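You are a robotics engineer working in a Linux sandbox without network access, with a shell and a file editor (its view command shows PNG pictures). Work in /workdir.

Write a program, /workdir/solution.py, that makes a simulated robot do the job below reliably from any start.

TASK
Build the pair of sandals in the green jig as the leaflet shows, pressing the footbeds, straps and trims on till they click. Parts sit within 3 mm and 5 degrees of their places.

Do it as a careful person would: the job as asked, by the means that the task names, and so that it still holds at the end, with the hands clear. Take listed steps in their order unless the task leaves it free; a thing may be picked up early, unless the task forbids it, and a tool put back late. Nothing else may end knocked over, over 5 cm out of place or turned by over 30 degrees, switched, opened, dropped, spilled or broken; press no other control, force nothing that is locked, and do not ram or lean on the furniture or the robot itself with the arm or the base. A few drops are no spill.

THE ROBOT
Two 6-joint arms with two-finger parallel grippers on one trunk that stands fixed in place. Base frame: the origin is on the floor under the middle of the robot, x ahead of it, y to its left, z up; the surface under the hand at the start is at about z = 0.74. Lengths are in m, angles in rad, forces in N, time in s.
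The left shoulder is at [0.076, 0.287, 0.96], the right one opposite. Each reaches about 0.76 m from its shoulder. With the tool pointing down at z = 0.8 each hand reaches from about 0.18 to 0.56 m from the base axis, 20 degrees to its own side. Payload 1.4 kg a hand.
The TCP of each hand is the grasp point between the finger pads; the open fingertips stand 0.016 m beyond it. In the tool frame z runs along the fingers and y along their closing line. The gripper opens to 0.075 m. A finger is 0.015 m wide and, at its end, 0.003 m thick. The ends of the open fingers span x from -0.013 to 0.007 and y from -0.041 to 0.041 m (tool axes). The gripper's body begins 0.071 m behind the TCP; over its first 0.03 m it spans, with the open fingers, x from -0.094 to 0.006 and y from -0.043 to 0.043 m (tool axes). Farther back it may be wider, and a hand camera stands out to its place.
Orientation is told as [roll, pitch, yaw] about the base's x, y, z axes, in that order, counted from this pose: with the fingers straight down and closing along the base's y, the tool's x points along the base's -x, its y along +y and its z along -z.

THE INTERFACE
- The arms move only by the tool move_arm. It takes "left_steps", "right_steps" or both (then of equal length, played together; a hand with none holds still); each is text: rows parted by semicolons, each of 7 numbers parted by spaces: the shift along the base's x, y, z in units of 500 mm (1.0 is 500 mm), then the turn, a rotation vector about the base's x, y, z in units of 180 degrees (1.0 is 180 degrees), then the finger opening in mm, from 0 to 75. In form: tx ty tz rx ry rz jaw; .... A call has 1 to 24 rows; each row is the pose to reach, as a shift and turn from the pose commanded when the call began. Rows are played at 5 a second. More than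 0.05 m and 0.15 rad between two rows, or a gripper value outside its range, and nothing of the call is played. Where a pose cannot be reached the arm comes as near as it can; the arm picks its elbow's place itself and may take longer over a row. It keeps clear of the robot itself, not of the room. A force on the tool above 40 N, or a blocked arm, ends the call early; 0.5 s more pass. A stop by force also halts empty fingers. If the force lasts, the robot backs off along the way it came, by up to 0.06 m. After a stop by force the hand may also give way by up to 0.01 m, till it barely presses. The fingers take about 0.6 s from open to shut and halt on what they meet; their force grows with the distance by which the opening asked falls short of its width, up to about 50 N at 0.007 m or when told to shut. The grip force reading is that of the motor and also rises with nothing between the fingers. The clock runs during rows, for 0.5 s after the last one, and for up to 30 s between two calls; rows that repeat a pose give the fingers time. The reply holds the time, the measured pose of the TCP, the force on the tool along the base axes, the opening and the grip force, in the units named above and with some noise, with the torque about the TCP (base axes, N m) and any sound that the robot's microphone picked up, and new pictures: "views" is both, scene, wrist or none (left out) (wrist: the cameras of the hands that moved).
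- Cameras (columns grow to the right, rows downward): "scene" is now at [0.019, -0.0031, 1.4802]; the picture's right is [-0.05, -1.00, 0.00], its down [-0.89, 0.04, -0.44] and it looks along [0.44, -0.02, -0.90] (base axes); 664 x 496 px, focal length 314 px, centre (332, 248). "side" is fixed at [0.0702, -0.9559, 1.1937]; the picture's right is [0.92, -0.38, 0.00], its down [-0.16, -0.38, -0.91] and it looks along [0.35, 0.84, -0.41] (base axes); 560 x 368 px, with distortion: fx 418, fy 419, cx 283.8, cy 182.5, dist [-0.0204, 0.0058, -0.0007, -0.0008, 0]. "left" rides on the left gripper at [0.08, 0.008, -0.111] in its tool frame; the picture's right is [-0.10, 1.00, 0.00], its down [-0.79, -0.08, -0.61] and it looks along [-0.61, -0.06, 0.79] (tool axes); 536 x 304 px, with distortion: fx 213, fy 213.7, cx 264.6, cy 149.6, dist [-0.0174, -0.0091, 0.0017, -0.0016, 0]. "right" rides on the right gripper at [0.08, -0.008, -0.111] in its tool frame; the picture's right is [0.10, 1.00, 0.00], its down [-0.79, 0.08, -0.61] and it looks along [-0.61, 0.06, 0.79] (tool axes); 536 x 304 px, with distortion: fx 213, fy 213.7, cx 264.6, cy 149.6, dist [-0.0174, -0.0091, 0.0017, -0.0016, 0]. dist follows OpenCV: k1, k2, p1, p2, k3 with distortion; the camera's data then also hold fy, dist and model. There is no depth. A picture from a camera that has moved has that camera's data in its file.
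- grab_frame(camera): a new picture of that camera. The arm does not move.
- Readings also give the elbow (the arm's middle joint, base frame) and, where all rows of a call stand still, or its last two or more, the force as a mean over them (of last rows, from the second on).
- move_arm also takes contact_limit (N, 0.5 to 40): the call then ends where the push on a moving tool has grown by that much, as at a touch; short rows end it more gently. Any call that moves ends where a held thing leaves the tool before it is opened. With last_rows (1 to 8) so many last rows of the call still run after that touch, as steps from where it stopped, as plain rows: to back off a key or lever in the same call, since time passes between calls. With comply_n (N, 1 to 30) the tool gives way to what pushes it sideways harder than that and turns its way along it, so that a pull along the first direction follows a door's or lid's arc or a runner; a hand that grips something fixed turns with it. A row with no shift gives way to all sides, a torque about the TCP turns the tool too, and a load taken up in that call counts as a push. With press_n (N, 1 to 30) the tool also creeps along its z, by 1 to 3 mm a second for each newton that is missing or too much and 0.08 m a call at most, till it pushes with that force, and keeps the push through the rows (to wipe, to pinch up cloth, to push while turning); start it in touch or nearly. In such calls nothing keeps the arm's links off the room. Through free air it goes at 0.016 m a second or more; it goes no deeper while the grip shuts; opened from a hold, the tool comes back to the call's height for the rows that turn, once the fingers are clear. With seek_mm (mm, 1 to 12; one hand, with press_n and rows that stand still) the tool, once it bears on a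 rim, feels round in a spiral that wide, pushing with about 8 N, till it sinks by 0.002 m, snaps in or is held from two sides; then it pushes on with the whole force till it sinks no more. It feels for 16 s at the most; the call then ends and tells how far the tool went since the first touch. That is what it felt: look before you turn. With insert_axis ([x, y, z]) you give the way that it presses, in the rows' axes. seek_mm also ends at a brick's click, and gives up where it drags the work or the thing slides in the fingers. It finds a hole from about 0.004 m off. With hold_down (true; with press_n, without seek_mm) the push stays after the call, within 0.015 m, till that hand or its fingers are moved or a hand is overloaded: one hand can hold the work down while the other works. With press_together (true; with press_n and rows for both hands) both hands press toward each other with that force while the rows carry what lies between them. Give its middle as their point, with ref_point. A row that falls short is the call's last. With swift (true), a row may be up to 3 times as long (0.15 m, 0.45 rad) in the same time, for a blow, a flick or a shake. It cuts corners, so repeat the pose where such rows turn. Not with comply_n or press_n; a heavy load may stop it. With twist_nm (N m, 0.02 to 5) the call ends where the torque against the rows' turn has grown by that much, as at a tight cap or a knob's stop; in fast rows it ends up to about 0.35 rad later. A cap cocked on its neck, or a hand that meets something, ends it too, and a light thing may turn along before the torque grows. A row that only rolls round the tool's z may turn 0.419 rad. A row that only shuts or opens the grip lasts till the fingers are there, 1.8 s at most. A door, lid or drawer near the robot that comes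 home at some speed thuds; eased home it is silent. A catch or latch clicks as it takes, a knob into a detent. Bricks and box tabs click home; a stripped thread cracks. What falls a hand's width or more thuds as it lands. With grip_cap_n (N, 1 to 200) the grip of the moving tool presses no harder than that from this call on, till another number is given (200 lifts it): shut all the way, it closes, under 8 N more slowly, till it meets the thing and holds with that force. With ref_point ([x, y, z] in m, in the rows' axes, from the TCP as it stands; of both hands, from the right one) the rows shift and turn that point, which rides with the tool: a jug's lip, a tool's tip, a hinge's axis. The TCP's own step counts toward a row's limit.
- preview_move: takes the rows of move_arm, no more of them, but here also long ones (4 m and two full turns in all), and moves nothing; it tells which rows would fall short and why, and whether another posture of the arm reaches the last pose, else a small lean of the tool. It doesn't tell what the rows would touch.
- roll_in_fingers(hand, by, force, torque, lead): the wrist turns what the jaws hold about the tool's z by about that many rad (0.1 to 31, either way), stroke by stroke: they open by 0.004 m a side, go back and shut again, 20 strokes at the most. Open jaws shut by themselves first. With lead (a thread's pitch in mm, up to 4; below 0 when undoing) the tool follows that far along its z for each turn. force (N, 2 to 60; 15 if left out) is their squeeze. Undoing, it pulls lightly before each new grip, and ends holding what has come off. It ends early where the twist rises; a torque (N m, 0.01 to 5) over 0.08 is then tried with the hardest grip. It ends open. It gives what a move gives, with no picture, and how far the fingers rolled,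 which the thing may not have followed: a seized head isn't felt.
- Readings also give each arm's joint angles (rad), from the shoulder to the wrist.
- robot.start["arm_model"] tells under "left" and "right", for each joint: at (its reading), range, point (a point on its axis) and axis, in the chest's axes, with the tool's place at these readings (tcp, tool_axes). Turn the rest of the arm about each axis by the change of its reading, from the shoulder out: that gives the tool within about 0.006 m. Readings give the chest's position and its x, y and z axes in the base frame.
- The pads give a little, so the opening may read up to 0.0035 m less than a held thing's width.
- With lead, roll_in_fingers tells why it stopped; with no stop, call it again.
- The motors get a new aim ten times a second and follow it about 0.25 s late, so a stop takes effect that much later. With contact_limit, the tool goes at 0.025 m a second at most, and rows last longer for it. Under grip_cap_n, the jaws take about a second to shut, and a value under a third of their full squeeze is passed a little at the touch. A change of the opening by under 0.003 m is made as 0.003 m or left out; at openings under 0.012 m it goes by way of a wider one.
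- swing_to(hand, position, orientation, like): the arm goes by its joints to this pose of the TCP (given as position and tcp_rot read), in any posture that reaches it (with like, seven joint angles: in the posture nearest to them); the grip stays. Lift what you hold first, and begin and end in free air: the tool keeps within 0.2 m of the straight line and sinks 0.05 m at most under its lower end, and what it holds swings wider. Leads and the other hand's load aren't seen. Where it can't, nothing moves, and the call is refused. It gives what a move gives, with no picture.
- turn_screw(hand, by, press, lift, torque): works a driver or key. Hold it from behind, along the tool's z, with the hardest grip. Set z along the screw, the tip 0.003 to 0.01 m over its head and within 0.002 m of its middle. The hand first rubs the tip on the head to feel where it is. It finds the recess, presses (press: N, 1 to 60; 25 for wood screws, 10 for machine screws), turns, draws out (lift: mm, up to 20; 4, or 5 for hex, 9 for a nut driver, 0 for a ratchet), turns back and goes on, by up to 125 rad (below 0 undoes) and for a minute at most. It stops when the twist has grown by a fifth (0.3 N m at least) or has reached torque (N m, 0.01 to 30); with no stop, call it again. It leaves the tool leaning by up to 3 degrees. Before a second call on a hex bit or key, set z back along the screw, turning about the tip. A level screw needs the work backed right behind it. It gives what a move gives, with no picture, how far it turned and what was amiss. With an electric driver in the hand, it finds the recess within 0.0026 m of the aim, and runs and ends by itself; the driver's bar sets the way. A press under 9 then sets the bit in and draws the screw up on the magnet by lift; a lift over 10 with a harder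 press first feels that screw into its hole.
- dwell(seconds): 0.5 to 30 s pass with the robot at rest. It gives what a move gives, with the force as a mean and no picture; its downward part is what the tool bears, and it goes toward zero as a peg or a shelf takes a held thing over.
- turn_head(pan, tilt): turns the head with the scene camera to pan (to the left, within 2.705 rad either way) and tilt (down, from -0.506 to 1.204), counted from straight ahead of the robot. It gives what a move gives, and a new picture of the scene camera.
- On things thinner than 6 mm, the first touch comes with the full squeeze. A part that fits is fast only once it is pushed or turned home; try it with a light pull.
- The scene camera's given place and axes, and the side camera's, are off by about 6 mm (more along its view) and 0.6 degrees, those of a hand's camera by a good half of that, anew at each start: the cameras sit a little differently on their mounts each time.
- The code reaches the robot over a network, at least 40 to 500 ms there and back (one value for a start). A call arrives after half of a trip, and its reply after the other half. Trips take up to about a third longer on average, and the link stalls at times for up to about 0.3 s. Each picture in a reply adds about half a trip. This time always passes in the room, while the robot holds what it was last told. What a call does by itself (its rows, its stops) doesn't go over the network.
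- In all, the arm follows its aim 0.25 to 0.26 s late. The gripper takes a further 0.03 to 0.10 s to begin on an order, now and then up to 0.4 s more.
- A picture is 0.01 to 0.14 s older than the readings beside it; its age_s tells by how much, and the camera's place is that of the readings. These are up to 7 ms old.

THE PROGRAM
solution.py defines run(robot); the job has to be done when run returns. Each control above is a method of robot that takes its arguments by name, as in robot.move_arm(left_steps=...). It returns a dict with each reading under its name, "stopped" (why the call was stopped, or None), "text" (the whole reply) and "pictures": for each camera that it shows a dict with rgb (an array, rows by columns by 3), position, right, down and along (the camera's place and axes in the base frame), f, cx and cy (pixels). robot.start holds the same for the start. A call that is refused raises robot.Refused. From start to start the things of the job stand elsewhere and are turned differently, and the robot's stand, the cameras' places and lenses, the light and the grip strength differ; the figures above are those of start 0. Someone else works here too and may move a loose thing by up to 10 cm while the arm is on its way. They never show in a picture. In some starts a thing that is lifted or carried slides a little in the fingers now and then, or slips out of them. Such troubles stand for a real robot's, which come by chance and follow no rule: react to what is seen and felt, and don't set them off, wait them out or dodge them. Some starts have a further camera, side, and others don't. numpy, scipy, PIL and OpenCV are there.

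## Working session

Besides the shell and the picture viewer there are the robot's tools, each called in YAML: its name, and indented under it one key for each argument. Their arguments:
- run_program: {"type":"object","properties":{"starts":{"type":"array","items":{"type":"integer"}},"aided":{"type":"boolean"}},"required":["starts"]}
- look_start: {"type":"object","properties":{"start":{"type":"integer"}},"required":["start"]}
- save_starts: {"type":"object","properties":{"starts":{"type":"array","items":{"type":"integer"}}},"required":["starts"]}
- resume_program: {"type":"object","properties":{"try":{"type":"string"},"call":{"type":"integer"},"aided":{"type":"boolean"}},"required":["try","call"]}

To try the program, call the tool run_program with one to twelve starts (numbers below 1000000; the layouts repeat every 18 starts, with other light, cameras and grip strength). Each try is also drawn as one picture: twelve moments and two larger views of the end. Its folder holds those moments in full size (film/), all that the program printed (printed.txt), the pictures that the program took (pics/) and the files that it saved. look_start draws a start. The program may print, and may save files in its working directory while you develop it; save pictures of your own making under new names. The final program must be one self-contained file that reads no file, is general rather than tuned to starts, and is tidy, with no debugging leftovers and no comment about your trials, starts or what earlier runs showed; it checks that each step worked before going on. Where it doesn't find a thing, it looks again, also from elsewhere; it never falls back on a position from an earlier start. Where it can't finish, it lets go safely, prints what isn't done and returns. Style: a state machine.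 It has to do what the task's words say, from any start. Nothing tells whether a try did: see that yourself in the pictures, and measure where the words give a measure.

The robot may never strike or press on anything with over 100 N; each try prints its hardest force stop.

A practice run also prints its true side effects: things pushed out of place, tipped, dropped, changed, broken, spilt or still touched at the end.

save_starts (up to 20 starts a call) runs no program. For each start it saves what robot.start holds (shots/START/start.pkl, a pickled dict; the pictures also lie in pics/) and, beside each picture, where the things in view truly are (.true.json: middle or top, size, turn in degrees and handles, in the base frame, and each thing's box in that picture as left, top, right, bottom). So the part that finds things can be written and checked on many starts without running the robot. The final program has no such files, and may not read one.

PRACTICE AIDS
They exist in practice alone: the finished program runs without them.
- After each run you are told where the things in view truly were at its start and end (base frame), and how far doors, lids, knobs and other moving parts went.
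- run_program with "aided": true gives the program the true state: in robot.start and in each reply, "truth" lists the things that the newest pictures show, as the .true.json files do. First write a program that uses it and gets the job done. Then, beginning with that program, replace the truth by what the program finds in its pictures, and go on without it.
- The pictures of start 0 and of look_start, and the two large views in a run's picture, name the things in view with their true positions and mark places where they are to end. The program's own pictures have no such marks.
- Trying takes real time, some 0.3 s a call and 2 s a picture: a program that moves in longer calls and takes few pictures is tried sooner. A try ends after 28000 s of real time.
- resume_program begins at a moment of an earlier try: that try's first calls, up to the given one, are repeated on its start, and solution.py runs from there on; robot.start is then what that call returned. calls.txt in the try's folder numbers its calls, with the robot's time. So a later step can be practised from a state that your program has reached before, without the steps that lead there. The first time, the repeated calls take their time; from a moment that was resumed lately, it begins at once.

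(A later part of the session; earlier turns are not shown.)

run_program:
  starts: [126,127,128,129,130,131,132,133,134,135,136,137]
  aided: true

```text
start 126: the program ran to its end; ended at 1129 s after 566 calls; force stops 0; side effects: none; picture: runs/034_start126/film.png
truly, at the start (base frame, m): left outsole middle [0.492, 0.138, 0.757], turned -82.0 degrees; left cork platform middle [0.464, -0.336, 0.75], turned -108.0 degrees; right outsole middle [0.415, -0.197, 0.757], turned -93.0 degrees; right cork platform middle [0.471, 0.29, 0.75], turned -82.0 degrees; left footbed middle [0.499, 0.523, 0.745], turned -177.0 degrees; toe strap middle [0.292, 0.423, 0.752], turned 61.0 degrees; leather flower middle [0.288, 0.079, 0.745], turned 137.0 degrees; instep strap middle [0.309, 0.164, 0.753], turned -52.0 degrees; dress buckle middle [0.236, -0.057, 0.744], turned -48.0 degrees; ankle strap middle [0.227, 0.324, 0.751], turned -97.0 degrees; dome stud middle [0.23, -0.117, 0.746], turned 153.0 degrees; right footbed middle [0.639, -0.48, 0.745], turned -88.0 degrees; toe strap middle [0.279, 0.019, 0.752], turned 174.0 degrees; leather flower middle [0.25, -0.193, 0.745], turned -96.0 degrees; instep strap middle [0.269, -0.342, 0.753], turned 71.0 degrees; dress buckle middle [0.293, -0.115, 0.744], turned 89.0 degrees
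truly, at the end (base frame, m): left outsole middle [0.45, 0.029, 0.765], turned -90.0 degrees; left cork platform middle [0.451, 0.029, 0.767], turned -90.0 degrees; right outsole middle [0.45, -0.089, 0.765], turned -90.0 degrees; right cork platform middle [0.45, -0.089, 0.767], turned -90.0 degrees; left footbed middle [0.45, 0.029, 0.783], turned -90.0 degrees; toe strap middle [0.522, 0.028, 0.801], turned -90.0 degrees; leather flower middle [0.287, 0.079, 0.745], turned 137.0 degrees; instep strap middle [0.34, 0.24, 0.767], turned -172.0 degrees; dress buckle middle [0.236, -0.057, 0.744], turned -48.0 degrees; ankle strap middle [0.227, 0.324, 0.751], turned -97.0 degrees; dome stud middle [0.23, -0.117, 0.746], turned 153.0 degrees; right footbed middle [0.45, -0.089, 0.783], turned -90.0 degrees; toe strap middle [0.521, -0.088, 0.801], turned -90.0 degrees; leather flower middle [0.25, -0.193, 0.745], turned -96.0 degrees; instep strap middle [0.476, -0.088, 0.809], turned 90.0 degrees; dress buckle middle [0.293, -0.115, 0.744], turned 89.0 degrees
Setback: test drop of the footbed at [455.7 -77.5 820.6]
Setback: the footbed is not held as it should be
Setback: test drop of the footbed at [452.  -79.4 820. ]
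Setback: the footbed is not held as it should be
Setback: the footbed does not go into its place in this grasp
Setback: there is no way to go on with the footbed
Setback: test drop of the instep at [453.  -86.8 851.1]
Setback: the instep is not held as it should be
Setback: test drop of the instep at [277.7  27.5 874.4]
Setback: the instep is not held as it should be
Setback: no instep is found within reach
Setback: no instep is found within reach
Setback: no instep is found within reach
Setback: no instep is found within reach
Not built in: left instep, left ankle, right ankle, left flower, right flower, left buckle, right buckle, left dome, right dome

start 127: the program ran to its end; ended at 1106 s after 452 calls; force stops 0; side effects: none; picture: runs/034_start127/film.png
truly, at the start (base frame, m): left outsole middle [0.497, 0.187, 0.757], turned -85.0 degrees; left cork platform middle [0.518, -0.3, 0.75], turned -90.0 degrees; right outsole middle [0.526, -0.197, 0.757], turned -89.0 degrees; right cork platform middle [0.523, 0.336, 0.75], turned -91.0 degrees; left footbed middle [0.698, 0.496, 0.745], turned -86.0 degrees; toe strap middle [0.341, 0.326, 0.752], turned 31.0 degrees; leather flower middle [0.299, 0.124, 0.745], turned -70.0 degrees; instep strap middle [0.345, 0.244, 0.769], turned -90.0 degrees; dress buckle middle [0.282, 0.189, 0.744], turned 52.0 degrees; ankle strap middle [0.341, 0.516, 0.751], turned -71.0 degrees; dome stud middle [0.392, -0.119, 0.746], turned 112.0 degrees; right footbed middle [0.518, -0.415, 0.745], turned -90.0 degrees; toe strap middle [0.353, -0.255, 0.752], turned -90.0 degrees; leather flower middle [0.325, -0.055, 0.745], turned -169.0 degrees; instep strap middle [0.388, -0.533, 0.753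], turned 25.0 degrees; dress buckle middle [0.333, 0.013, 0.744], turned -118.0 degrees
truly, at the end (base frame, m): left outsole middle [0.499, 0.077, 0.765], turned -90.0 degrees; left cork platform middle [0.499, 0.078, 0.767], turned -90.0 degrees; right outsole middle [0.499, -0.04, 0.765], turned -90.0 degrees; right cork platform middle [0.5, -0.039, 0.767], turned -90.0 degrees; left footbed middle [0.698, 0.496, 0.745], turned -86.0 degrees; toe strap middle [0.341, 0.326, 0.752], turned 31.0 degrees; leather flower middle [0.299, 0.124, 0.745], turned -70.0 degrees; instep strap middle [0.345, 0.244, 0.769], turned -90.0 degrees; dress buckle middle [0.282, 0.189, 0.744], turned 52.0 degrees; ankle strap middle [0.341, 0.516, 0.751], turned -71.0 degrees; right footbed middle [0.499, -0.04, 0.783], turned -90.0 degrees; toe strap middle [0.353, -0.255, 0.752], turned -90.0 degrees; leather flower middle [0.325, -0.055, 0.745], turned -169.0 degrees; instep strap middle [0.388, -0.533, 0.753], turned 25.0 degrees; dress buckle middle [0.333, 0.013, 0.744], turned -118.0 degrees; ankle strap middle [0.295, -0.416, 0.751], turned -84.0 degrees
Setback: test drop of the cork at [498.8 -42.1 822.3]
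Setback: the cork is not held as it should be
Setback: no footbed is found within reach
Setback: no footbed is found within reach
Setback: no footbed is found within reach
Setback: no footbed is found within reach
Setback: no footbed is found within reach
Setback: no footbed is found within reach
Setback: no footbed is found within reach
Not built in: left footbed, left toe, right toe, left instep, right instep, left ankle, right ankle, left flower, right flower, left buckle, right buckle, left dome, right dome

start 128: the program ran to its end; ended at 755 s after 459 calls; force stops 0; side effects: none; picture: runs/034_start128/film.png
truly, at the start (base frame, m): left outsole middle [0.509, 0.184, 0.757], turned 85.0 degrees; left cork platform middle [0.467, -0.288, 0.75], turned -88.0 degrees; right outsole middle [0.449, -0.164, 0.757], turned -98.0 degrees; right cork platform middle [0.609, 0.328, 0.75], turned -86.0 degrees; left footbed middle [0.529, 0.529, 0.745], turned 25.0 degrees; toe strap middle [0.37, 0.467, 0.752], turned 107.0 degrees; leather flower middle [0.423, 0.293, 0.745], turned -33.0 degrees; instep strap middle [0.311, 0.307, 0.753], turned 160.0 degrees; dress buckle middle [0.301, 0.181, 0.744], turned -95.0 degrees; ankle strap middle [0.277, 0.525, 0.751], turned 107.0 degrees; dome stud middle [0.381, 0.384, 0.746], turned -15.0 degrees; right footbed middle [0.531, -0.45, 0.745], turned -88.0 degrees; toe strap middle [0.264, -0.24, 0.761], turned -63.0 degrees; leather flower middle [0.284, -0.124, 0.745], turned 108.0 degrees; instep strap middle [0.363, -0.488, 0.753], turned -177.0 degrees; dress buckle middle [0.266, -0.025, 0.744], turned 119.0 degrees
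truly, at the end (base frame, m): left outsole middle [0.449, 0.078, 0.765], turned -90.0 degrees; left cork platform middle [0.449, 0.078, 0.767], turned -90.0 degrees; right outsole middle [0.45, -0.038, 0.765], turned -90.0 degrees; right cork platform middle [0.451, -0.038, 0.767], turned -91.0 degrees; left footbed middle [0.449, 0.078, 0.783], turned -90.0 degrees; toe strap middle [0.52, 0.078, 0.801], turned -90.0 degrees; leather flower middle [0.423, 0.293, 0.745], turned -33.0 degrees; instep strap middle [0.311, 0.307, 0.753], turned 160.0 degrees; dress buckle middle [0.301, 0.181, 0.744], turned -95.0 degrees; ankle strap middle [0.277, 0.525, 0.751], turned 107.0 degrees; dome stud middle [0.381, 0.384, 0.746], turned -15.0 degrees; right footbed middle [0.45, -0.038, 0.783], turned -91.0 degrees; toe strap middle [0.578, -0.298, 0.752], turned -87.0 degrees; leather flower middle [0.284, -0.124, 0.745], turned 108.0 degrees; instep strap middle [0.363, -0.488, 0.753], turned -177.0 degrees; dress buckle middle [0.266, -0.025, 0.744], turned 119.0 degrees
Setback: test drop of the outsole at [471.6 113.7 788. ]
Setback: the outsole is not held as it should be
Setback: test drop of the cork at [486.6  90.8 847.8]
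Setback: the cork is not held as it should be
Setback: test drop of the footbed at [ 538.3 -157.2  860.1]
Setback: the footbed is not held as it should be
Setback: the footbed is not where it was seen
Setback: test drop of the footbed at [544.6 256.2 806.4]
Setback: the footbed is not held as it should be
Setback: test drop of the toe at [540.8 -32.4 820.1]
Setback: the toe is not held as it should be
Setback: no toe is found within reach
Setback: no toe is found within reach
Setback: no toe is found within reach
Setback: no toe is found within reach
Not built in: right toe, left instep, right instep, left ankle, right ankle, left flower, right flower, left buckle, right buckle, left dome, right dome

start 129: the program ran to its end; ended at 851 s after 479 calls; force stops 0; side effects: none; picture: runs/034_start129/film.png
truly, at the start (base frame, m): left outsole middle [0.447, 0.193, 0.757], turned -79.0 degrees; left cork platform middle [0.468, -0.3, 0.75], turned -90.0 degrees; right outsole middle [0.457, -0.181, 0.757], turned -88.0 degrees; right cork platform middle [0.52, 0.337, 0.75], turned -86.0 degrees; left footbed middle [0.567, 0.485, 0.745], turned -76.0 degrees; toe strap middle [0.269, 0.359, 0.752], turned -57.0 degrees; leather flower middle [0.353, 0.355, 0.745], turned 125.0 degrees; instep strap middle [0.295, 0.244, 0.769], turned -90.0 degrees; dress buckle middle [0.251, 0.257, 0.744], turned 88.0 degrees; ankle strap middle [0.262, 0.515, 0.751], turned -52.0 degrees; dome stud middle [0.278, 0.043, 0.746], turned -61.0 degrees; right footbed middle [0.567, -0.418, 0.745], turned -97.0 degrees; toe strap middle [0.269, -0.173, 0.752], turned -64.0 degrees; leather flower middle [0.313, -0.363, 0.745], turned 131.0 degrees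; instep strap middle [0.375, -0.522, 0.753], turned 178.0 degrees; dress buckle middle [0.267, 0.148, 0.744], turned -23.0 degrees
truly, at the end (base frame, m): left outsole middle [0.449, 0.079, 0.765], turned -89.0 degrees; left cork platform middle [0.448, 0.079, 0.767], turned -90.0 degrees; right outsole middle [0.468, 0.222, 0.757], turned -59.0 degrees; right cork platform middle [0.468, 0.222, 0.759], turned -59.0 degrees; left footbed middle [0.449, 0.079, 0.783], turned -90.0 degrees; toe strap middle [0.269, 0.359, 0.752], turned -57.0 degrees; leather flower middle [0.353, 0.355, 0.745], turned 125.0 degrees; instep strap middle [0.295, 0.244, 0.769], turned -90.0 degrees; dress buckle middle [0.251, 0.257, 0.744], turned 88.0 degrees; ankle strap middle [0.262, 0.515, 0.751], turned -52.0 degrees; dome stud middle [0.278, 0.043, 0.746], turned -61.0 degrees; right footbed middle [0.443, -0.033, 0.757], turned -92.0 degrees; toe strap middle [0.269, -0.173, 0.752], turned -64.0 degrees; leather flower middle [0.313, -0.363, 0.745], turned 131.0 degrees; instep strap middle [0.375, -0.522, 0.753], turned 178.0 degrees; dress buckle middle [0.267, 0.148, 0.744], turned -23.0 degrees
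Setback: test drop of the outsole at [457.2  78.3 790.3]
Setback: the outsole is not held as it should be
Setback: test drop of the cork at [498.3 -91.4 951.8]
Setback: the cork is not held as it should be
Setback: test drop of the cork at [457.9  80.9 819.5]
Setback: the cork is not held as it should be
Setback: there is no way to go on with the cork
Setback: the footbed does not go into its place in this grasp
Setback: the footbed does not sit in its place
Setback: the footbed does not sit in its place
Setback: the footbed does not sit in its place
Setback: test drop of the footbed at [456.7 -37.4 822.2]
Setback: the footbed is not held as it should be
Setback: no footbed is found within reach
Setback: no footbed is found within reach
Setback: no footbed is found within reach
Not built in: right footbed, left toe, right toe, left instep, right instep, left ankle, right ankle, left flower, right flower, left buckle, right buckle, left dome, right dome

start 130: the program ran to its end; ended at 911 s after 490 calls; force stops 0; side effects: none; picture: runs/034_start130/film.png
truly, at the start (base frame, m): left outsole middle [0.6, 0.278, 0.757], turned 82.0 degrees; left cork platform middle [0.571, -0.251, 0.75], turned -91.0 degrees; right outsole middle [0.576, -0.116, 0.757], turned 92.0 degrees; right cork platform middle [0.657, 0.4, 0.75], turned 91.0 degrees; left footbed middle [0.558, 0.505, 0.745], turned -90.0 degrees; toe strap middle [0.399, 0.225, 0.752], turned -112.0 degrees; leather flower middle [0.392, 0.456, 0.745], turned -68.0 degrees; instep strap middle [0.373, 0.327, 0.753], turned -107.0 degrees; dress buckle middle [0.457, 0.389, 0.744], turned 59.0 degrees; ankle strap middle [0.602, 0.633, 0.751], turned -136.0 degrees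; dome stud middle [0.382, 0.049, 0.746], turned -11.0 degrees; right footbed middle [0.568, -0.365, 0.745], turned -90.0 degrees; toe strap middle [0.377, -0.204, 0.752], turned -59.0 degrees; leather flower middle [0.407, -0.113, 0.745], turned -147.0 degrees; instep strap middle [0.451, -0.457, 0.753], turned 123.0 degrees; dress buckle middle [0.334, 0.047, 0.744], turned 179.0 degrees
truly, at the end (base frame, m): left outsole middle [0.549, 0.129, 0.765], turned -89.0 degrees; left cork platform middle [0.549, 0.129, 0.767], turned -89.0 degrees; right outsole middle [0.551, 0.011, 0.765], turned -89.0 degrees; right cork platform middle [0.552, 0.011, 0.767], turned -89.0 degrees; left footbed middle [0.549, 0.129, 0.783], turned -89.0 degrees; toe strap middle [0.62, 0.13, 0.801], turned -89.0 degrees; leather flower middle [0.392, 0.456, 0.745], turned -68.0 degrees; instep strap middle [0.575, 0.13, 0.809], turned 91.0 degrees; dress buckle middle [0.457, 0.389, 0.744], turned 59.0 degrees; ankle strap middle [0.602, 0.633, 0.751], turned -136.0 degrees; dome stud middle [0.382, 0.049, 0.746], turned -11.0 degrees; right footbed middle [0.551, 0.011, 0.783], turned -90.0 degrees; toe strap middle [0.623, 0.012, 0.801], turned -90.0 degrees; leather flower middle [0.405, -0.114, 0.745], turned -145.0 degrees; instep strap middle [0.543, -0.243, 0.753], turned -77.0 degrees; dress buckle middle [0.334, 0.047, 0.744], turned 179.0 degrees
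Setback: test drop of the outsole at [542.5 -19.1 791. ]
Setback: the outsole is not held as it should be
Setback: test drop of the outsole at [539.  -18.7 788. ]
Setback: the outsole is not held as it should be
Setback: test drop of the cork at [537.3 335.1 794.5]
Setback: the cork is not held as it should be
Setback: test drop of the instep at [562.6  12.3 820.6]
Setback: the instep is not held as it should be
Setback: no instep is found within reach
Setback: no instep is found within reach
Setback: no instep is found within reach
Setback: no instep is found within reach
Not built in: right instep, left ankle, right ankle, left flower, right flower, left buckle, right buckle, left dome, right dome

start 131: the program ran to its end; ended at 384 s after 176 calls; force stops 0; side effects: none; picture: runs/034_start131/film.png
truly, at the start (base frame, m): left outsole middle [0.53, 0.258, 0.757], turned 106.0 degrees; left cork platform middle [0.482, -0.223, 0.75], turned -97.0 degrees; right outsole middle [0.476, -0.107, 0.757], turned -90.0 degrees; right cork platform middle [0.605, 0.427, 0.75], turned 92.0 degrees; left footbed middle [0.525, 0.575, 0.745], turned 86.0 degrees; toe strap middle [0.356, 0.361, 0.752], turned -101.0 degrees; leather flower middle [0.283, 0.179, 0.745], turned -111.0 degrees; instep strap middle [0.259, 0.325, 0.753], turned -58.0 degrees; dress buckle middle [0.271, 0.097, 0.744], turned -45.0 degrees; ankle strap middle [0.386, 0.445, 0.751], turned 20.0 degrees; dome stud middle [0.278, 0.4, 0.746], turned -61.0 degrees; right footbed middle [0.447, -0.353, 0.745], turned -91.0 degrees; toe strap middle [0.305, -0.185, 0.752], turned 91.0 degrees; leather flower middle [0.366, 0.286, 0.745], turned 131.0 degrees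; instep strap middle [0.28, -0.266, 0.753], turned -177.0 degrees; dress buckle middle [0.246, 0.009, 0.744], turned -77.0 degrees
truly, at the end (base frame, m): left outsole middle [0.45, 0.128, 0.765], turned -90.0 degrees; left cork platform middle [0.446, 0.139, 0.789], turned -91.0 degrees; right outsole middle [0.45, 0.011, 0.765], turned -90.0 degrees; right cork platform middle [0.478, 0.06, 0.777], turned -102.0 degrees; left footbed middle [0.525, 0.575, 0.745], turned 86.0 degrees; toe strap middle [0.356, 0.361, 0.752], turned -101.0 degrees; leather flower middle [0.283, 0.179, 0.745], turned -111.0 degrees; instep strap middle [0.259, 0.325, 0.753], turned -58.0 degrees; dress buckle middle [0.271, 0.097, 0.744], turned -45.0 degrees; ankle strap middle [0.386, 0.445, 0.751], turned 20.0 degrees; dome stud middle [0.278, 0.4, 0.746], turned -61.0 degrees; right footbed middle [0.447, -0.353, 0.745], turned -91.0 degrees; toe strap middle [0.305, -0.185, 0.752], turned 91.0 degrees; leather flower middle [0.364, 0.287, 0.745], turned 130.0 degrees; instep strap middle [0.28, -0.266, 0.753], turned -177.0 degrees; dress buckle middle [0.246, 0.009, 0.744], turned -77.0 degrees
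Setback: test drop of the outsole at [430.9 189.3 787.2]
Setback: the outsole is not held as it should be
Setback: test drop of the cork at [455.5  10.5 821.9]
Setback: the cork is not held as it should be
Setback: test drop of the cork at [450.8 133.6 815.8]
Setback: the cork is not held as it should be
Setback: no cork is found within reach
Setback: no cork is found within reach
Setback: no cork is found within reach
Not built in: left cork, right cork, left footbed, right footbed, left toe, right toe, left instep, right instep, left ankle, right ankle, left flower, right flower, left buckle, right buckle, left dome, right dome

start 132: the program ran to its end; ended at 968 s after 489 calls; force stops 0; side effects: none; picture: runs/034_start132/film.png
truly, at the start (base frame, m): left outsole middle [0.475, 0.157, 0.757], turned -106.0 degrees; left cork platform middle [0.468, -0.35, 0.75], turned -90.0 degrees; right outsole middle [0.485, -0.244, 0.757], turned -92.0 degrees; right cork platform middle [0.48, 0.292, 0.75], turned -91.0 degrees; left footbed middle [0.441, 0.403, 0.745], turned -93.0 degrees; toe strap middle [0.565, 0.523, 0.752], turned -92.0 degrees; leather flower middle [0.306, 0.164, 0.745], turned 78.0 degrees; instep strap middle [0.254, 0.422, 0.753], turned -73.0 degrees; dress buckle middle [0.253, 0.078, 0.744], turned -61.0 degrees; ankle strap middle [0.292, 0.289, 0.751], turned 69.0 degrees; dome stud middle [0.251, 0.15, 0.746], turned 52.0 degrees; right footbed middle [0.496, -0.466, 0.745], turned -98.0 degrees; toe strap middle [0.31, -0.257, 0.752], turned -177.0 degrees; leather flower middle [0.283, 0.026, 0.745], turned -88.0 degrees; instep strap middle [0.286, -0.396, 0.753], turned -122.0 degrees;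 dress buckle middle [0.277, -0.169, 0.744], turned 128.0 degrees
truly, at the end (base frame, m): left outsole middle [0.449, 0.027, 0.765], turned -90.0 degrees; left cork platform middle [0.45, 0.028, 0.767], turned -90.0 degrees; right outsole middle [0.449, -0.088, 0.765], turned -90.0 degrees; right cork platform middle [0.448, -0.089, 0.767], turned -90.0 degrees; left footbed middle [0.449, 0.027, 0.783], turned -90.0 degrees; toe strap middle [0.437, -0.038, 0.774], turned 104.0 degrees; leather flower middle [0.306, 0.164, 0.745], turned 78.0 degrees; instep strap middle [0.254, 0.422, 0.753], turned -73.0 degrees; dress buckle middle [0.253, 0.078, 0.744], turned -61.0 degrees; ankle strap middle [0.292, 0.289, 0.751], turned 69.0 degrees; dome stud middle [0.251, 0.15, 0.746], turned 52.0 degrees; right footbed middle [0.449, -0.088, 0.783], turned -90.0 degrees; toe strap middle [0.52, -0.088, 0.801], turned -90.0 degrees; leather flower middle [0.283, 0.026, 0.745], turned -88.0 degrees; instep strap middle [0.286, -0.396, 0.753], turned -122.0 degrees; dress buckle middle [0.277, -0.169, 0.744], turned 128.0 degrees
Setback: test drop of the cork at [438.  -87.5 815.3]
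Setback: the cork is not held as it should be
Setback: something is in the way of the right hand
Setback: something is in the way of the right hand
Setback: test drop of the cork at [443.1 -84.8 823.1]
Setback: the cork is not held as it should be
Setback: the cork does not go into its place in this grasp
Setback: the right arm was stopped: stopped in row 6 (right hand): the held thing left the tool; the commanded pose is now the measured one
Setback: the cork is not held as it should be
Setback: test drop of the toe at [443.2   9.3 907.5]
Setback: the toe is not held as it should be
Setback: no toe is found within reach
Setback: no toe is found within reach
Setback: no toe is found within reach
Setback: no toe is found within reach
Setback: no toe is found within reach
Not built in: left toe, left instep, right instep, left ankle, right ankle, left flower, right flower, left buckle, right buckle, left dome, right dome

start 133: the program ran to its end; ended at 573 s after 307 calls; force stops 0; side effects: none; picture: runs/034_start133/film.png
truly, at the start (base frame, m): left outsole middle [0.565, 0.1, 0.757], turned -95.0 degrees; left cork platform middle [0.526, -0.41, 0.75], turned -88.0 degrees; right outsole middle [0.584, -0.279, 0.757], turned -96.0 degrees; right cork platform middle [0.545, 0.216, 0.75], turned -91.0 degrees; left footbed middle [0.598, 0.367, 0.745], turned -88.0 degrees; toe strap middle [0.43, 0.421, 0.752], turned 94.0 degrees; leather flower middle [0.386, 0.065, 0.745], turned 106.0 degrees; instep strap middle [0.292, 0.25, 0.753], turned 100.0 degrees; dress buckle middle [0.312, 0.026, 0.744], turned -58.0 degrees; ankle strap middle [0.39, 0.334, 0.751], turned 78.0 degrees; dome stud middle [0.353, 0.21, 0.746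], turned 8.0 degrees; right footbed middle [0.518, -0.515, 0.745], turned -90.0 degrees; toe strap middle [0.348, -0.537, 0.752], turned -15.0 degrees; leather flower middle [0.386, -0.328, 0.745], turned -154.0 degrees; instep strap middle [0.343, -0.626, 0.753], turned 166.0 degrees; dress buckle middle [0.318, -0.166, 0.744], turned 176.0 degrees
truly, at the end (base frame, m): left outsole middle [0.499, -0.022, 0.765], turned -90.0 degrees; left cork platform middle [0.499, -0.022, 0.767], turned -90.0 degrees; right outsole middle [0.5, -0.137, 0.765], turned -90.0 degrees; right cork platform middle [0.501, -0.138, 0.767], turned -90.0 degrees; left footbed middle [0.499, -0.022, 0.783], turned -90.0 degrees; toe strap middle [0.43, 0.421, 0.752], turned 94.0 degrees; leather flower middle [0.386, 0.065, 0.745], turned 106.0 degrees; instep strap middle [0.292, 0.25, 0.753], turned 100.0 degrees; dress buckle middle [0.312, 0.026, 0.744], turned -58.0 degrees; ankle strap middle [0.39, 0.334, 0.751], turned 78.0 degrees; dome stud middle [0.353, 0.21, 0.746], turned 8.0 degrees; right footbed middle [0.508, -0.205, 0.765], turned -91.0 degrees; toe strap middle [0.348, -0.537, 0.752], turned -15.0 degrees; leather flower middle [0.386, -0.328, 0.745], turned -154.0 degrees; instep strap middle [0.343, -0.626, 0.753], turned 166.0 degrees; dress buckle middle [0.318, -0.166, 0.744], turned 176.0 degrees
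Setback: the right arm was stopped: stopped in row 7 (right hand): the held thing left the tool; the commanded pose is now the measured one
Setback: the outsole is not held as it should be
Setback: something is in the way of the right hand
Setback: test drop of the cork at [569.3   1.4 808.6]
Setback: the cork is not held as it should be
Setback: the left hand has missed the footbed
Setback: test drop of the footbed at [ 500.6 -137.6  817.3]
Setback: the footbed is not held as it should be
Setback: no footbed is found within reach
Setback: no footbed is found within reach
Setback: no footbed is found within reach
Setback: no footbed is found within reach
Not built in: right footbed, left toe, right toe, left instep, right instep, left ankle, right ankle, left flower, right flower, left buckle, right buckle, left dome, right dome

start 134: the program ran to its end; ended at 675 s after 364 calls; force stops 0; side effects: none; picture: runs/034_start134/film.png
truly, at the start (base frame, m): left outsole middle [0.462, 0.218, 0.757], turned -86.0 degrees; left cork platform middle [0.487, -0.336, 0.75], turned -109.0 degrees; right outsole middle [0.468, -0.185, 0.757], turned -90.0 degrees; right cork platform middle [0.468, 0.342, 0.75], turned -96.0 degrees; left footbed middle [0.549, 0.525, 0.745], turned -112.0 degrees; toe strap middle [0.288, 0.362, 0.752], turned -76.0 degrees; leather flower middle [0.279, 0.457, 0.745], turned 106.0 degrees; instep strap middle [0.302, 0.196, 0.769], turned -88.0 degrees; dress buckle middle [0.236, 0.276, 0.744], turned -55.0 degrees; ankle strap middle [0.35, 0.546, 0.751], turned -132.0 degrees; dome stud middle [0.28, 0.14, 0.746], turned 86.0 degrees; right footbed middle [0.446, -0.501, 0.745], turned -89.0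 degrees; toe strap middle [0.296, -0.258, 0.752], turned -103.0 degrees; leather flower middle [0.317, -0.339, 0.745], turned 47.0 degrees; instep strap middle [0.276, -0.479, 0.753], turned 2.0 degrees; dress buckle middle [0.26, 0.069, 0.744], turned 165.0 degrees
truly, at the end (base frame, m): left outsole middle [0.449, 0.078, 0.765], turned -90.0 degrees; left cork platform middle [0.449, 0.078, 0.767], turned -90.0 degrees; right outsole middle [0.449, -0.037, 0.765], turned -90.0 degrees; right cork platform middle [0.444, -0.023, 0.788], turned -93.0 degrees; left footbed middle [0.449, 0.078, 0.783], turned -90.0 degrees; toe strap middle [0.288, 0.362, 0.752], turned -76.0 degrees; leather flower middle [0.279, 0.457, 0.745], turned 106.0 degrees; instep strap middle [0.302, 0.196, 0.769], turned -88.0 degrees; dress buckle middle [0.236, 0.276, 0.744], turned -55.0 degrees; ankle strap middle [0.35, 0.546, 0.751], turned -132.0 degrees; dome stud middle [0.28, 0.14, 0.746], turned 86.0 degrees; right footbed middle [0.463, -0.113, 0.755], turned -98.0 degrees; toe strap middle [0.296, -0.258, 0.752], turned -103.0 degrees; leather flower middle [0.317, -0.339, 0.745], turned 47.0 degrees; instep strap middle [0.276, -0.479, 0.753], turned 2.0 degrees; dress buckle middle [0.26, 0.069, 0.744], turned 165.0 degrees
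Setback: test drop of the outsole at [456.2  73.1 788.9]
Setback: the outsole is not held as it should be
Setback: test drop of the cork at [460.  -39.4 859.5]
Setback: the cork is not held as it should be
Setback: the right arm was stopped: stopped in row 6 (right hand): the held thing left the tool; the commanded pose is now the measured one
Setback: the cork is not held as it should be
Setback: test drop of the cork at [517.3 -85.7 864.4]
Setback: the cork is not held as it should be
Setback: the right hand has missed the cork
Setback: test drop of the footbed at [457.3 -36.7 820.1]
Setback: the footbed is not held as it should be
Setback: test drop of the footbed at [458.3 -37.1 821.9]
Setback: the footbed is not held as it should be
Setback: no footbed is found within reach
Setback: no footbed is found within reach
Setback: no footbed is found within reach
Setback: no footbed is found within reach
Setback: no footbed is found within reach
Not built in: right footbed, left toe, right toe, left instep, right instep, left ankle, right ankle, left flower, right flower, left buckle, right buckle, left dome, right dome

start 135: the program ran to its end; ended at 758 s after 356 calls; force stops 0; side effects: none; picture: runs/034_start135/film.png
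truly, at the start (base frame, m): left outsole middle [0.4, 0.106, 0.757], turned -81.0 degrees; left cork platform middle [0.418, -0.4, 0.75], turned -90.0 degrees; right outsole middle [0.426, -0.261, 0.757], turned -83.0 degrees; right cork platform middle [0.495, 0.241, 0.75], turned -89.0 degrees; left footbed middle [0.453, 0.375, 0.745], turned -100.0 degrees; toe strap middle [0.246, 0.401, 0.752], turned 106.0 degrees; leather flower middle [0.331, 0.246, 0.745], turned 142.0 degrees; instep strap middle [0.229, 0.154, 0.753], turned -83.0 degrees; dress buckle middle [0.223, -0.119, 0.744], turned -66.0 degrees; ankle strap middle [0.195, 0.251, 0.751], turned -82.0 degrees; dome stud middle [0.203, -0.191, 0.746], turned -89.0 degrees; right footbed middle [0.461, -0.516, 0.745], turned -91.0 degrees; toe strap middle [0.259, -0.346, 0.752], turned 89.0 degrees; leather flower middle [0.195, -0.267, 0.745], turned 147.0 degrees; instep strap middle [0.216, -0.439, 0.753], turned 177.0 degrees; dress buckle middle [0.265, -0.269, 0.744], turned 28.0 degrees
truly, at the end (base frame, m): left outsole middle [0.401, -0.022, 0.765], turned -89.0 degrees; left cork platform middle [0.402, -0.022, 0.767], turned -89.0 degrees; right outsole middle [0.399, -0.138, 0.765], turned -90.0 degrees; right cork platform middle [0.4, -0.138, 0.767], turned -90.0 degrees; left footbed middle [0.401, -0.022, 0.783], turned -89.0 degrees; toe strap middle [0.473, -0.022, 0.801], turned -89.0 degrees; leather flower middle [0.331, 0.246, 0.745], turned 142.0 degrees; instep strap middle [0.229, 0.154, 0.753], turned -83.0 degrees; dress buckle middle [0.315, 0.313, 0.744], turned -162.0 degrees; ankle strap middle [0.195, 0.251, 0.751], turned -82.0 degrees; dome stud middle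 [0.203, -0.191, 0.746], turned -89.0 degrees; right footbed middle [0.399, -0.138, 0.783], turned -90.0 degrees; toe strap middle [0.348, -0.081, 0.763], turned -171.0 degrees; leather flower middle [0.195, -0.267, 0.745], turned 147.0 degrees; instep strap middle [0.216, -0.439, 0.753], turned 177.0 degrees; dress buckle middle [0.265, -0.269, 0.744], turned 28.0 degrees
Setback: test drop of the toe at [380.   56.6 832. ]
Setback: the toe is not held as it should be
Setback: test drop of the toe at [285.6 -44.1 960.7]
Setback: the toe is not held as it should be
Setback: the right hand has missed the toe
Setback: no toe is found within reach
Setback: no toe is found within reach
Setback: no toe is found within reach
Setback: no toe is found within reach
Setback: no toe is found within reach
Not built in: right toe, left instep, right instep, left ankle, right ankle, left flower, right flower, left buckle, right buckle, left dome, right dome

start 136: the program ran to its end; ended at 1393 s after 608 calls; force stops 0; side effects: none; picture: runs/034_start136/film.png
truly, at the start (base frame, m): left outsole middle [0.424, 0.28, 0.757], turned -86.0 degrees; left cork platform middle [0.418, -0.25, 0.75], turned -90.0 degrees; right outsole middle [0.408, -0.095, 0.757], turned -95.0 degrees; right cork platform middle [0.418, 0.39, 0.75], turned -90.0 degrees; left footbed middle [0.448, 0.624, 0.745], turned -12.0 degrees; toe strap middle [0.246, 0.401, 0.752], turned -13.0 degrees; leather flower middle [0.245, -0.005, 0.745], turned -147.0 degrees; instep strap middle [0.199, 0.297, 0.753], turned 92.0 degrees; dress buckle middle [0.251, 0.21, 0.744], turned 159.0 degrees; ankle strap middle [0.243, 0.54, 0.751], turned 92.0 degrees; dome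 stud middle [0.196, 0.144, 0.746], turned -44.0 degrees; right footbed middle [0.478, -0.364, 0.745], turned -92.0 degrees; toe strap middle [0.252, -0.231, 0.752], turned -113.0 degrees; leather flower middle [0.275, -0.331, 0.745], turned 117.0 degrees; instep strap middle [0.285, -0.434, 0.753], turned 141.0 degrees; dress buckle middle [0.183, -0.249, 0.744], turned -138.0 degrees
truly, at the end (base frame, m): left outsole middle [0.399, 0.127, 0.765], turned -90.0 degrees; left cork platform middle [0.398, 0.127, 0.767], turned -90.0 degrees; right outsole middle [0.4, 0.012, 0.765], turned -90.0 degrees; right cork platform middle [0.4, 0.012, 0.767], turned -90.0 degrees; left footbed middle [0.399, 0.127, 0.783], turned -90.0 degrees; toe strap middle [0.471, 0.012, 0.801], turned 90.0 degrees; leather flower middle [0.304, -0.149, 0.745], turned 125.0 degrees; instep strap middle [0.199, 0.297, 0.753], turned 92.0 degrees; dress buckle middle [0.251, 0.21, 0.744], turned 159.0 degrees; ankle strap middle [0.243, 0.54, 0.751], turned 92.0 degrees; dome stud middle [0.196, 0.144, 0.746], turned -44.0 degrees; right footbed middle [0.4, 0.012, 0.783], turned -91.0 degrees; toe strap middle [0.294, -0.179, 0.76], turned -174.0 degrees; leather flower middle [0.275, -0.331, 0.745], turned 117.0 degrees; instep strap middle [0.285, -0.434, 0.753], turned 141.0 degrees; dress buckle middle [0.183, -0.249, 0.744], turned -138.0 degrees
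Setback: test drop of the outsole at [397.1  -3.8 789.6]
Setback: the outsole is not held as it should be
Setback: test drop of the outsole at [390.5  20.1 792.7]
Setback: the outsole is not held as it should be
Setback: test drop of the footbed at [428.6 -33.3 813.9]
Setback: the footbed is not held as it should be
Setback: test drop of the toe at [335.4 -47.8 895.3]
Setback: the toe is not held as it should be
Setback: the toe is not held as it should be
Setback: no toe is found within reach
Setback: the toe is not where it was seen
Setback: the toe is not where it was seen
Setback: the right hand has missed the toe
Setback: the toe is not where it was seen
Setback: no toe is found within reach
Setback: no toe is found within reach
Setback: no toe is found within reach
Setback: the right hand has missed the toe
Not built in: left toe, left instep, right instep, left ankle, right ankle, left flower, right flower, left buckle, right buckle, left dome, right dome

start 137: the program ran to its end; ended at 1439 s after 626 calls; force stops 0; side effects: none; picture: runs/034_start137/film.png
truly, at the start (base frame, m): left outsole middle [0.568, 0.175, 0.757], turned -90.0 degrees; left cork platform middle [0.55, -0.335, 0.75], turned -93.0 degrees; right outsole middle [0.551, -0.216, 0.757], turned -89.0 degrees; right cork platform middle [0.607, 0.286, 0.75], turned 93.0 degrees; left footbed middle [0.627, 0.485, 0.745], turned -155.0 degrees; toe strap middle [0.36, 0.439, 0.752], turned 168.0 degrees; leather flower middle [0.401, 0.08, 0.745], turned -70.0 degrees; instep strap middle [0.347, 0.219, 0.753], turned -87.0 degrees; dress buckle middle [0.41, 0.184, 0.744], turned -143.0 degrees; ankle strap middle [0.461, 0.419, 0.751], turned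 -57.0 degrees; dome stud middle [0.341, -0.144, 0.746], turned 134.0 degrees; right footbed middle [0.614, -0.498, 0.745], turned -94.0 degrees; toe strap middle [0.393, -0.24, 0.752], turned -87.0 degrees; leather flower middle [0.35, -0.046, 0.745], turned 105.0 degrees; instep strap middle [0.371, -0.365, 0.753], turned 18.0 degrees; dress buckle middle [0.343, 0.007, 0.744], turned 8.0 degrees
truly, at the end (base frame, m): left outsole middle [0.55, 0.029, 0.765], turned -90.0 degrees; left cork platform middle [0.55, 0.029, 0.767], turned -90.0 degrees; right outsole middle [0.549, -0.089, 0.765], turned -90.0 degrees; right cork platform middle [0.55, -0.09, 0.767], turned -90.0 degrees; left footbed middle [0.55, 0.029, 0.783], turned -90.0 degrees; toe strap middle [0.166, -0.08, 0.058], turned 25.0 degrees; leather flower middle [0.401, 0.08, 0.745], turned -70.0 degrees; instep strap middle [0.347, 0.219, 0.753], turned -87.0 degrees; dress buckle middle [0.41, 0.184, 0.744], turned -143.0 degrees; ankle strap middle [0.461, 0.419, 0.751], turned -57.0 degrees; dome stud middle [0.341, -0.144, 0.746], turned 134.0 degrees; right footbed middle [0.549, -0.089, 0.783], turned -90.0 degrees; toe strap middle [0.488, -0.015, 0.768], turned -176.0 degrees; leather flower middle [0.35, -0.046, 0.745], turned 105.0 degrees; instep strap middle [0.371, -0.365, 0.753], turned 18.0 degrees; dress buckle middle [0.343, 0.007, 0.744], turned 8.0 degrees
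Setback: test drop of the outsole at [ 545.2 -103.3  794.2]
Setback: the outsole is not held as it should be
Setback: the outsole does not sit in its place
Setback: test drop of the cork at [ 583.1 -143.   805.7]
Setback: the cork is not held as it should be
Setback: test drop of the toe at [367.1  67.2 794.2]
Setback: the toe is not held as it should be
Setback: test drop of the toe at [ 618.4 -103.2  822.1]
Setback: the toe is not held as it should be
Setback: no toe is found within reach
Setback: no toe is found within reach
Setback: no toe is found within reach
Setback: no toe is found within reach
Setback: the left hand has missed the toe
Not built in: left toe, right toe, left instep, right instep, left ankle, right ankle, left flower, right flower, left buckle, right buckle, left dome, right dome
```

```bash
cd /workdir && ls runs/034_start126 runs/034_start126/film && cat x/pw.py x/lay.py
```

```text
runs/034_start126:
calls.txt
film
film.png
log.pkl
pics
printed.txt
solution.py
trace.txt

runs/034_start126/film:
00_0s.png
01_54s.png
02_97s.png
03_176s.png
04_249s.png
05_346s.png
06_474s.png
07_650s.png
08_851s.png
09_1049s.png
10_1117s.png
11_1129s.png
# pw.py cols scale run:call ... : pictures from several runs
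from lay import *
z=float(sys.argv[2]);ims=[];logs={}
for a in sys.argv[3:]:
    r,k=a.split(':');k=int(k)
    if r not in logs: logs[r]=pickle.load(open('/workdir/runs/%s/log.pkl'%r.replace('_','_start'),'rb'))
    log=logs[r]
    while not log[k]['o'].get('pictures'): k-=1
    for c,p in log[k]['o']['pictures'].items():
        im=cv2.imdecode(p['rgb'],1)
        im=im[::-1,::-1] if c!='scene' else im[70:374,64:600]
        ims.append(label(cv2.resize(im,None,fx=z,fy=z,interpolation=cv2.INTER_CUBIC),'%s %d %s'%(r,k,c)))
sheet(ims,int(sys.argv[1]))
import sys;sys.path.insert(0,'/workdir')
from core import *
import core,json,glob,pickle,time
exec(open('/workdir/x/dev.py').read())
def layout(s):
    seen=[]
    for f in sorted(glob.glob(f'/workdir/shots/{s}/pics/*.true.json')):
        for t in json.load(open(f))['things']:
            if not any(t['centre']==u['centre'] for u in seen): seen.append(t)
    out=[]
    for t in seen:
        try: k,sd,T=true_part(t)
        except Exception: continue
        if k in KINDS: out.append(Part(k,sd if k in SOLE_HEIGHTS else 1,T))
    return out
def start(s): return pickle.load(open(f'/workdir/shots/{s}/start.pkl','rb'))
WANT=[(k,sd) for k in KINDS for sd in (SIDES if k in SOLE_HEIGHTS else (1,))]
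def obs(folder):
    out=[]
    for d in pickle.load(open('/workdir/runs/%s/obs.pkl'%folder,'rb')):
        P=Picture.__new__(Picture);P.rgb=d['rgb'].astype(np.float32);P.size=np.array(P.rgb.shape[1::-1])
        for k in('pose','focal','centre','lens','blocked','call','centres','jig','truth'): setattr(P,k,d[k])
        out.append(P)
    return out
def sheet(ims,cols,dst='/workdir/v/a.png'):
    h=max(i.shape[0] for i in ims);w=max(i.shape[1] for i in ims)
    W=np.zeros((h*((len(ims)+cols-1)//cols),w*min(cols,len(ims)),3),np.uint8)
    for k,i in enumerate(ims): W[k//cols*h:k//cols*h+i.shape[0],k%cols*w:k%cols*w+i.shape[1]]=i
    cv2.imwrite(dst,W[...,::-1])
def label(im,t):
    im=np.ascontiguousarray(im);cv2.putText(im,t,(3,13),0,.42,(0,0,0),3);cv2.putText(im,t,(3,13),0,.42,(255,255,0),1);return im
def fits(run):
    log=pickle.load(open('/workdir/runs/%s/log.pkl'%run,'rb'));out=pickle.load(open('/workdir/runs/%s/fits.pkl'%run,'rb'))
    sh=lambda n:JIG if n=='jig' else FINGERS[n[1]] if n[0]=='finger' else shape_of(n[0],n[1] if n[0] in SOLE_HEIGHTS else 1)
    class D(dict):
        __getattr__=dict.__getitem__
        @property
        def picture(d):
            P=Picture.__new__(Picture);P.__dict__.update(d['P']);P.rgb=cv2.imdecode(list(log[d.call]['o']['pictures'].values())[0]['rgb'],1).astype(np.float32)
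            P.blocked=np.unpackbits(P.blocked)[:P.size.prod()].reshape(P.size[::-1]);return P
        @property
        def placed(d): return [(s,d.pose@T) for s,T in d.bodies]
        def true(d,kind,near):
            c=[true_part(t)[2] for t in d.truth or [] if true_part(t)[0]==kind];return min(c,key=lambda T:norm(T[:3,3]-near[:3,3])) if c else None
    out=[D(d) for d in out]
    for d in out:
        for k in('bodies','others'): d[k]=[(sh(n),T) for n,T in d[k]]
    return out
def apprs(run,f='appr'):
    log=pickle.load(open('/workdir/runs/%s/log.pkl'%run,'rb'));out=pickle.load(open('/workdir/runs/%s/%s.pkl'%(run,f),'rb'))
    for d in out:
        P=Picture.__new__(Picture);P.__dict__.update(d['P']);P.rgb=cv2.imdecode(list(log[d['call']]['o']['pictures'].values())[0]['rgb'],1).astype(np.float32)
        P.blocked=np.unpackbits(P.blocked)[:P.size.prod()].reshape(P.size[::-1]);d['picture']=P
        d['part']=Part(d['kind'],d['side'],d['pose'],0,d['grain'])
        d['work']=[(JIG,d['jig'])]+[(shape_of(k,sd),d['jig']@d['outsoles'][sd]@seat(k)) for sd in SIDES for k in d['built'][sd]]
        d['others']=[Part(*p) for p in d['loose']]
    return out
def bench(f):
    d=pickle.load(open(f,'rb'));P=Picture.__new__(Picture);P.__dict__.update(d['P']);B=Bench(P);B.explain(JIG,d['jig']);loose=[Part(*p) for p in d['loose']]
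    for p in loose: B.explain(*p.body)
    return P,B,d['jig'],loose
```

```bash
cd /workdir/x && python3 - <<'E'
from lay import *
import os
f=sorted(glob.glob('/workdir/runs/034_start126/film/*'))[-1];print(cv2.imread(f).shape, cv2.imread('/workdir/runs/034_start126/film.png').shape)
E
cd /workdir; for s in 126 127 128 129 130 131 132 133 134 135 136 137; do echo == $s; grep -n "test drop\|left the tool" runs/034_start$s/trace.txt | tail -2 | cut -c1-120; done
```

```text
(400, 640, 3) (1000, 1280, 3)
== 126
469: 493  963s !! bring test drop of the instep at [453.  -86.8 851.1]
532: 552 1078s !! hand_over test drop of the instep at [277.7  27.5 874.4]
== 127
90: 133  318s !! bring test drop of the cork at [498.8 -42.1 822.3]
== 128
328: 332  537s !! bring test drop of the footbed at [544.6 256.2 806.4]
442: 444  700s !! bring test drop of the toe at [540.8 -32.4 820.1]
== 129
143: 180  371s !! bring test drop of the cork at [457.9  80.9 819.5]
497: 469  807s !! bring test drop of the footbed at [456.7 -37.4 822.2]
== 130
132: 182  390s !! rest test drop of the cork at [537.3 335.1 794.5]
419: 479  870s !! bring test drop of the instep at [562.6  12.3 820.6]
== 131
108: 143  281s !! bring test drop of the cork at [455.5  10.5 821.9]
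124: 165  324s !! bring test drop of the cork at [450.8 133.6 815.8]
== 132
227: 253  496s !! rest the right arm was stopped: stopped in row 6 (right hand): the held thing left the tool; the comma
377: 400  717s !! bring test drop of the toe at [443.2   9.3 907.5]
== 133
107: 139  296s !! bring test drop of the cork at [569.3   1.4 808.6]
273: 296  525s !! bring test drop of the footbed at [ 500.6 -137.6  817.3]
== 134
225: 280  501s !! bring test drop of the footbed at [457.3 -36.7 820.1]
245: 308  555s !! bring test drop of the footbed at [458.3 -37.1 821.9]
== 135
239: 257  531s !! bring test drop of the toe at [380.   56.6 832. ]
255: 277  573s !! hand_over test drop of the toe at [285.6 -44.1 960.7]
== 136
266: 296  488s !! bring test drop of the footbed at [428.6 -33.3 813.9]
316: 343  557s !! hand_over test drop of the toe at [335.4 -47.8 895.3]
== 137
358: 388  644s !! rest test drop of the toe at [367.1  67.2 794.2]
391: 448  810s !! bring test drop of the toe at [ 618.4 -103.2  822.1]
```

View /workdir/runs/034_start134/film.png

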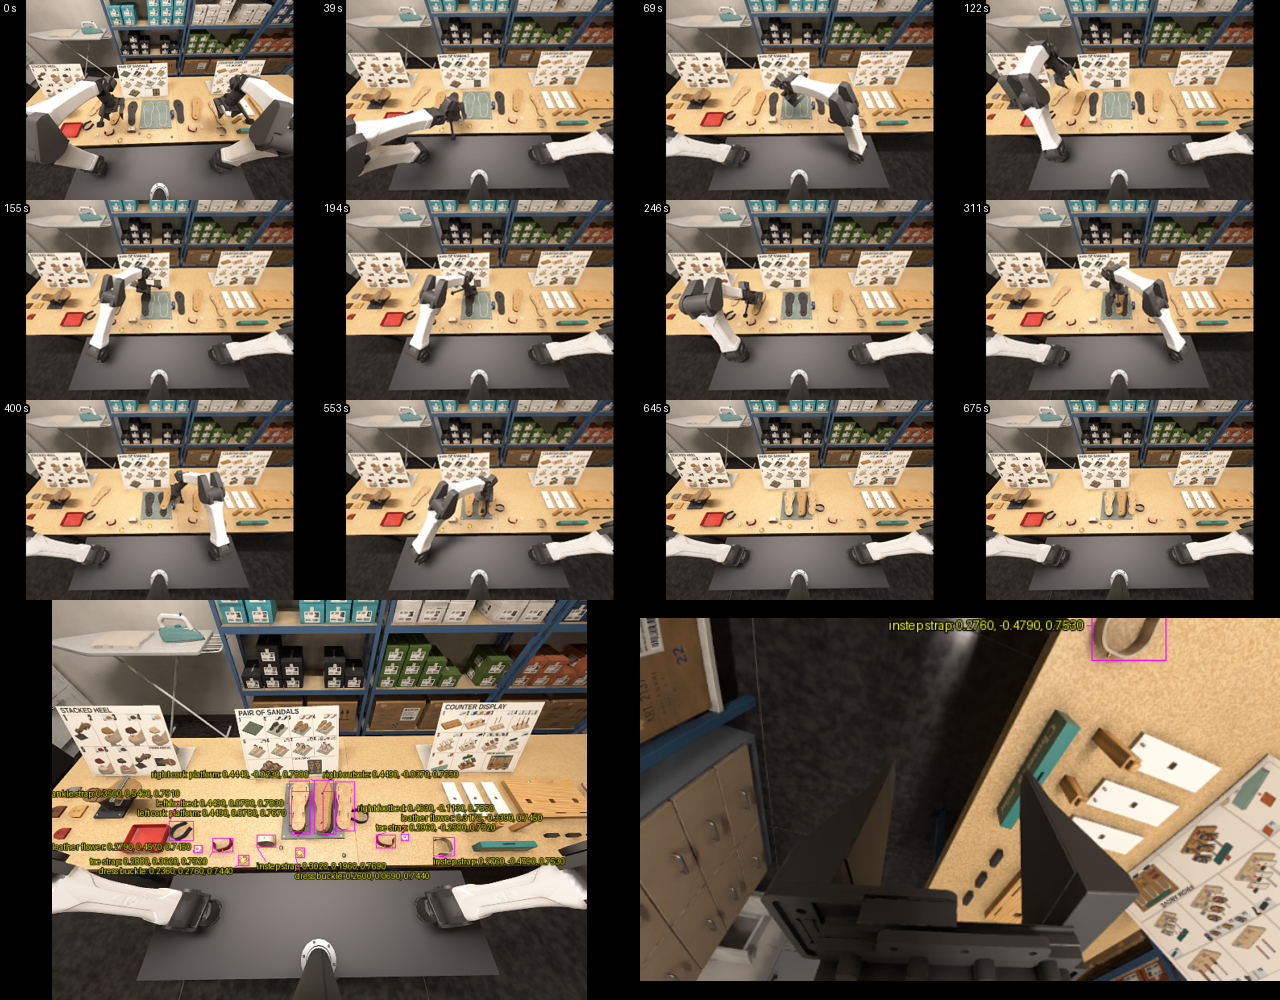

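```bash
cd /workdir; t(){ grep -v "    fit\|bear_down\|measure" runs/034_start$1/trace.txt | awk -v a=$2 -v b=$3 '$1>=a && $1<=b' | cut -c1-150; }; t 127 150 330 | grep -v "lift\|release\|align\|insert" | head -70; echo; grep -v "    fit" runs/031_start1/trace.txt | grep -A3 "choose.*footbed" | head -40
```

```text
 150  364s search missing footbed cpu 2
 152  368s search missing footbed cpu 2
 154  373s search missing footbed cpu 2
 156  380s search missing footbed cpu 2
 159  389s search missing footbed cpu 2
 163  402s search missing footbed cpu 2
 165  409s search missing footbed cpu 1
 167  414s search missing footbed cpu 1
 167  414s search missing footbed cpu 0
 167  414s choose STRAY cork side -1 arm -1 at [511.4  -8.2 776.6] tilt 49 rss 182 cpu 0
 171  427s approach  cpu 1
 174  430s     lower [-0.5 -1.4 -0.3  3.   5.5 -2.7]
 177  435s take  cpu 0
 179  437s inspect fit w=55.9 cpu 0
 182  440s bring  cpu 0
 194  453s verify [ 0.8 -0.1 -0.4  2.5 -3.4  1.1] cpu 0
 194  453s search missing footbed cpu 0
 194  453s choose cork side 1 arm -1 at [ 512.1 -302.2  750. ] tilt 29 rss 192 cpu 0
 196  456s approach  cpu 1
 200  461s     lower [-0.   0.6  0.5  3.   0.4  1.1]
 203  466s take  cpu 0
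 205  468s inspect fit w=55.6 cpu 0
 208  473s bring  cpu 0
 217  483s withdraw  cpu 0
 228  494s verify [-2.4 -1.5  0.3  3.5 -2.2 -2.3] cpu 0
 228  494s search missing footbed cpu 0
 228  494s choose footbed side -1 arm -1 at [ 513.7 -416.3  745.4] tilt 10 rss 192 cpu 0
 230  499s approach  cpu 1
 233  502s     lower [ 0.5  0.3 -0.4  1.4  0.4  2.7]
 236  507s take  cpu 0
 238  508s inspect fit w=55.7 cpu 0
 241  513s bring  cpu 0
 249  520s withdraw  cpu 0
 260  532s press snaps 1 cpu 0
 263  536s verify [ 0.5  1.2  2.2 -8.5 -0.3  1. ] cpu 0
 263  536s search missing footbed cpu 0
 266  542s !! choose no footbed is found within reach
 266  542s choose STRAY footbed side -1 arm -1 at [497.  -41.6 784.6] tilt 10 rss 192 cpu 7
 266  542s recover  cpu 0
 269  557s search missing footbed cpu 2
 272  566s search missing footbed cpu 2
 274  570s search missing footbed cpu 2
 276  576s search missing footbed cpu 2
 278  581s search missing footbed cpu 2
 280  585s search missing footbed cpu 1
 284  598s search missing footbed cpu 2
 287  606s search missing footbed cpu 2
 289  610s search missing footbed cpu 2
 293  624s search missing footbed cpu 2
 296  632s search missing footbed cpu 1
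 298  638s search missing footbed cpu 2
 298  638s search missing footbed cpu 0
 300  643s !! choose no footbed is found within reach
 300  643s choose STRAY footbed side -1 arm -1 at [497.  -41.6 784.6] tilt 10 rss 192 cpu 8
 300  643s recover  cpu 0
 302  657s search missing footbed cpu 2
 304  661s search missing footbed cpu 2
 306  667s search missing footbed cpu 2
 308  675s search missing footbed cpu 2
 310  679s search missing footbed cpu 2
 313  688s search missing footbed cpu 1
 315  692s search missing footbed cpu 2
 317  697s search missing footbed cpu 2
 319  703s search missing footbed cpu 2
 321  706s search missing footbed cpu 2
 323  711s search missing footbed cpu 2
 326  722s search missing footbed cpu 2
 326  722s search missing footbed cpu 0
 328  728s !! choose no footbed is found within reach
 328  728s choose STRAY footbed side -1 arm -1 at [497.  -41.6 784.6] tilt 10 rss 192 cpu 8

 177  381s choose footbed side -1 arm -1 at [ 514.5 -418.1  745.4] tilt 10 rss 187 cpu 0
 179  386s approach  cpu 1
 182  390s     nudge [ 0.5  1.4  1.   1.  -6.3  1.5]
 185  395s take  cpu 0
--
 248  464s choose footbed side -1 arm -1 at [ 550.4 -291.5  745.4] tilt 0 rss 272 cpu 0
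 250  466s approach  cpu 1
 254  471s     nudge [-0.9 -0.1 -1.3 -0.7  6.3 -6.5]
 257  476s take  cpu 0
--
 327  573s choose footbed side 1 arm 1 at [698.6 494.8 745.4] tilt 44 rss 272 cpu 0
 331  585s approach  cpu 1
 336  591s     nudge [ 0.   0.6 -0.2  0.9 -0.6  1.7]
 339  596s take  cpu 0
```

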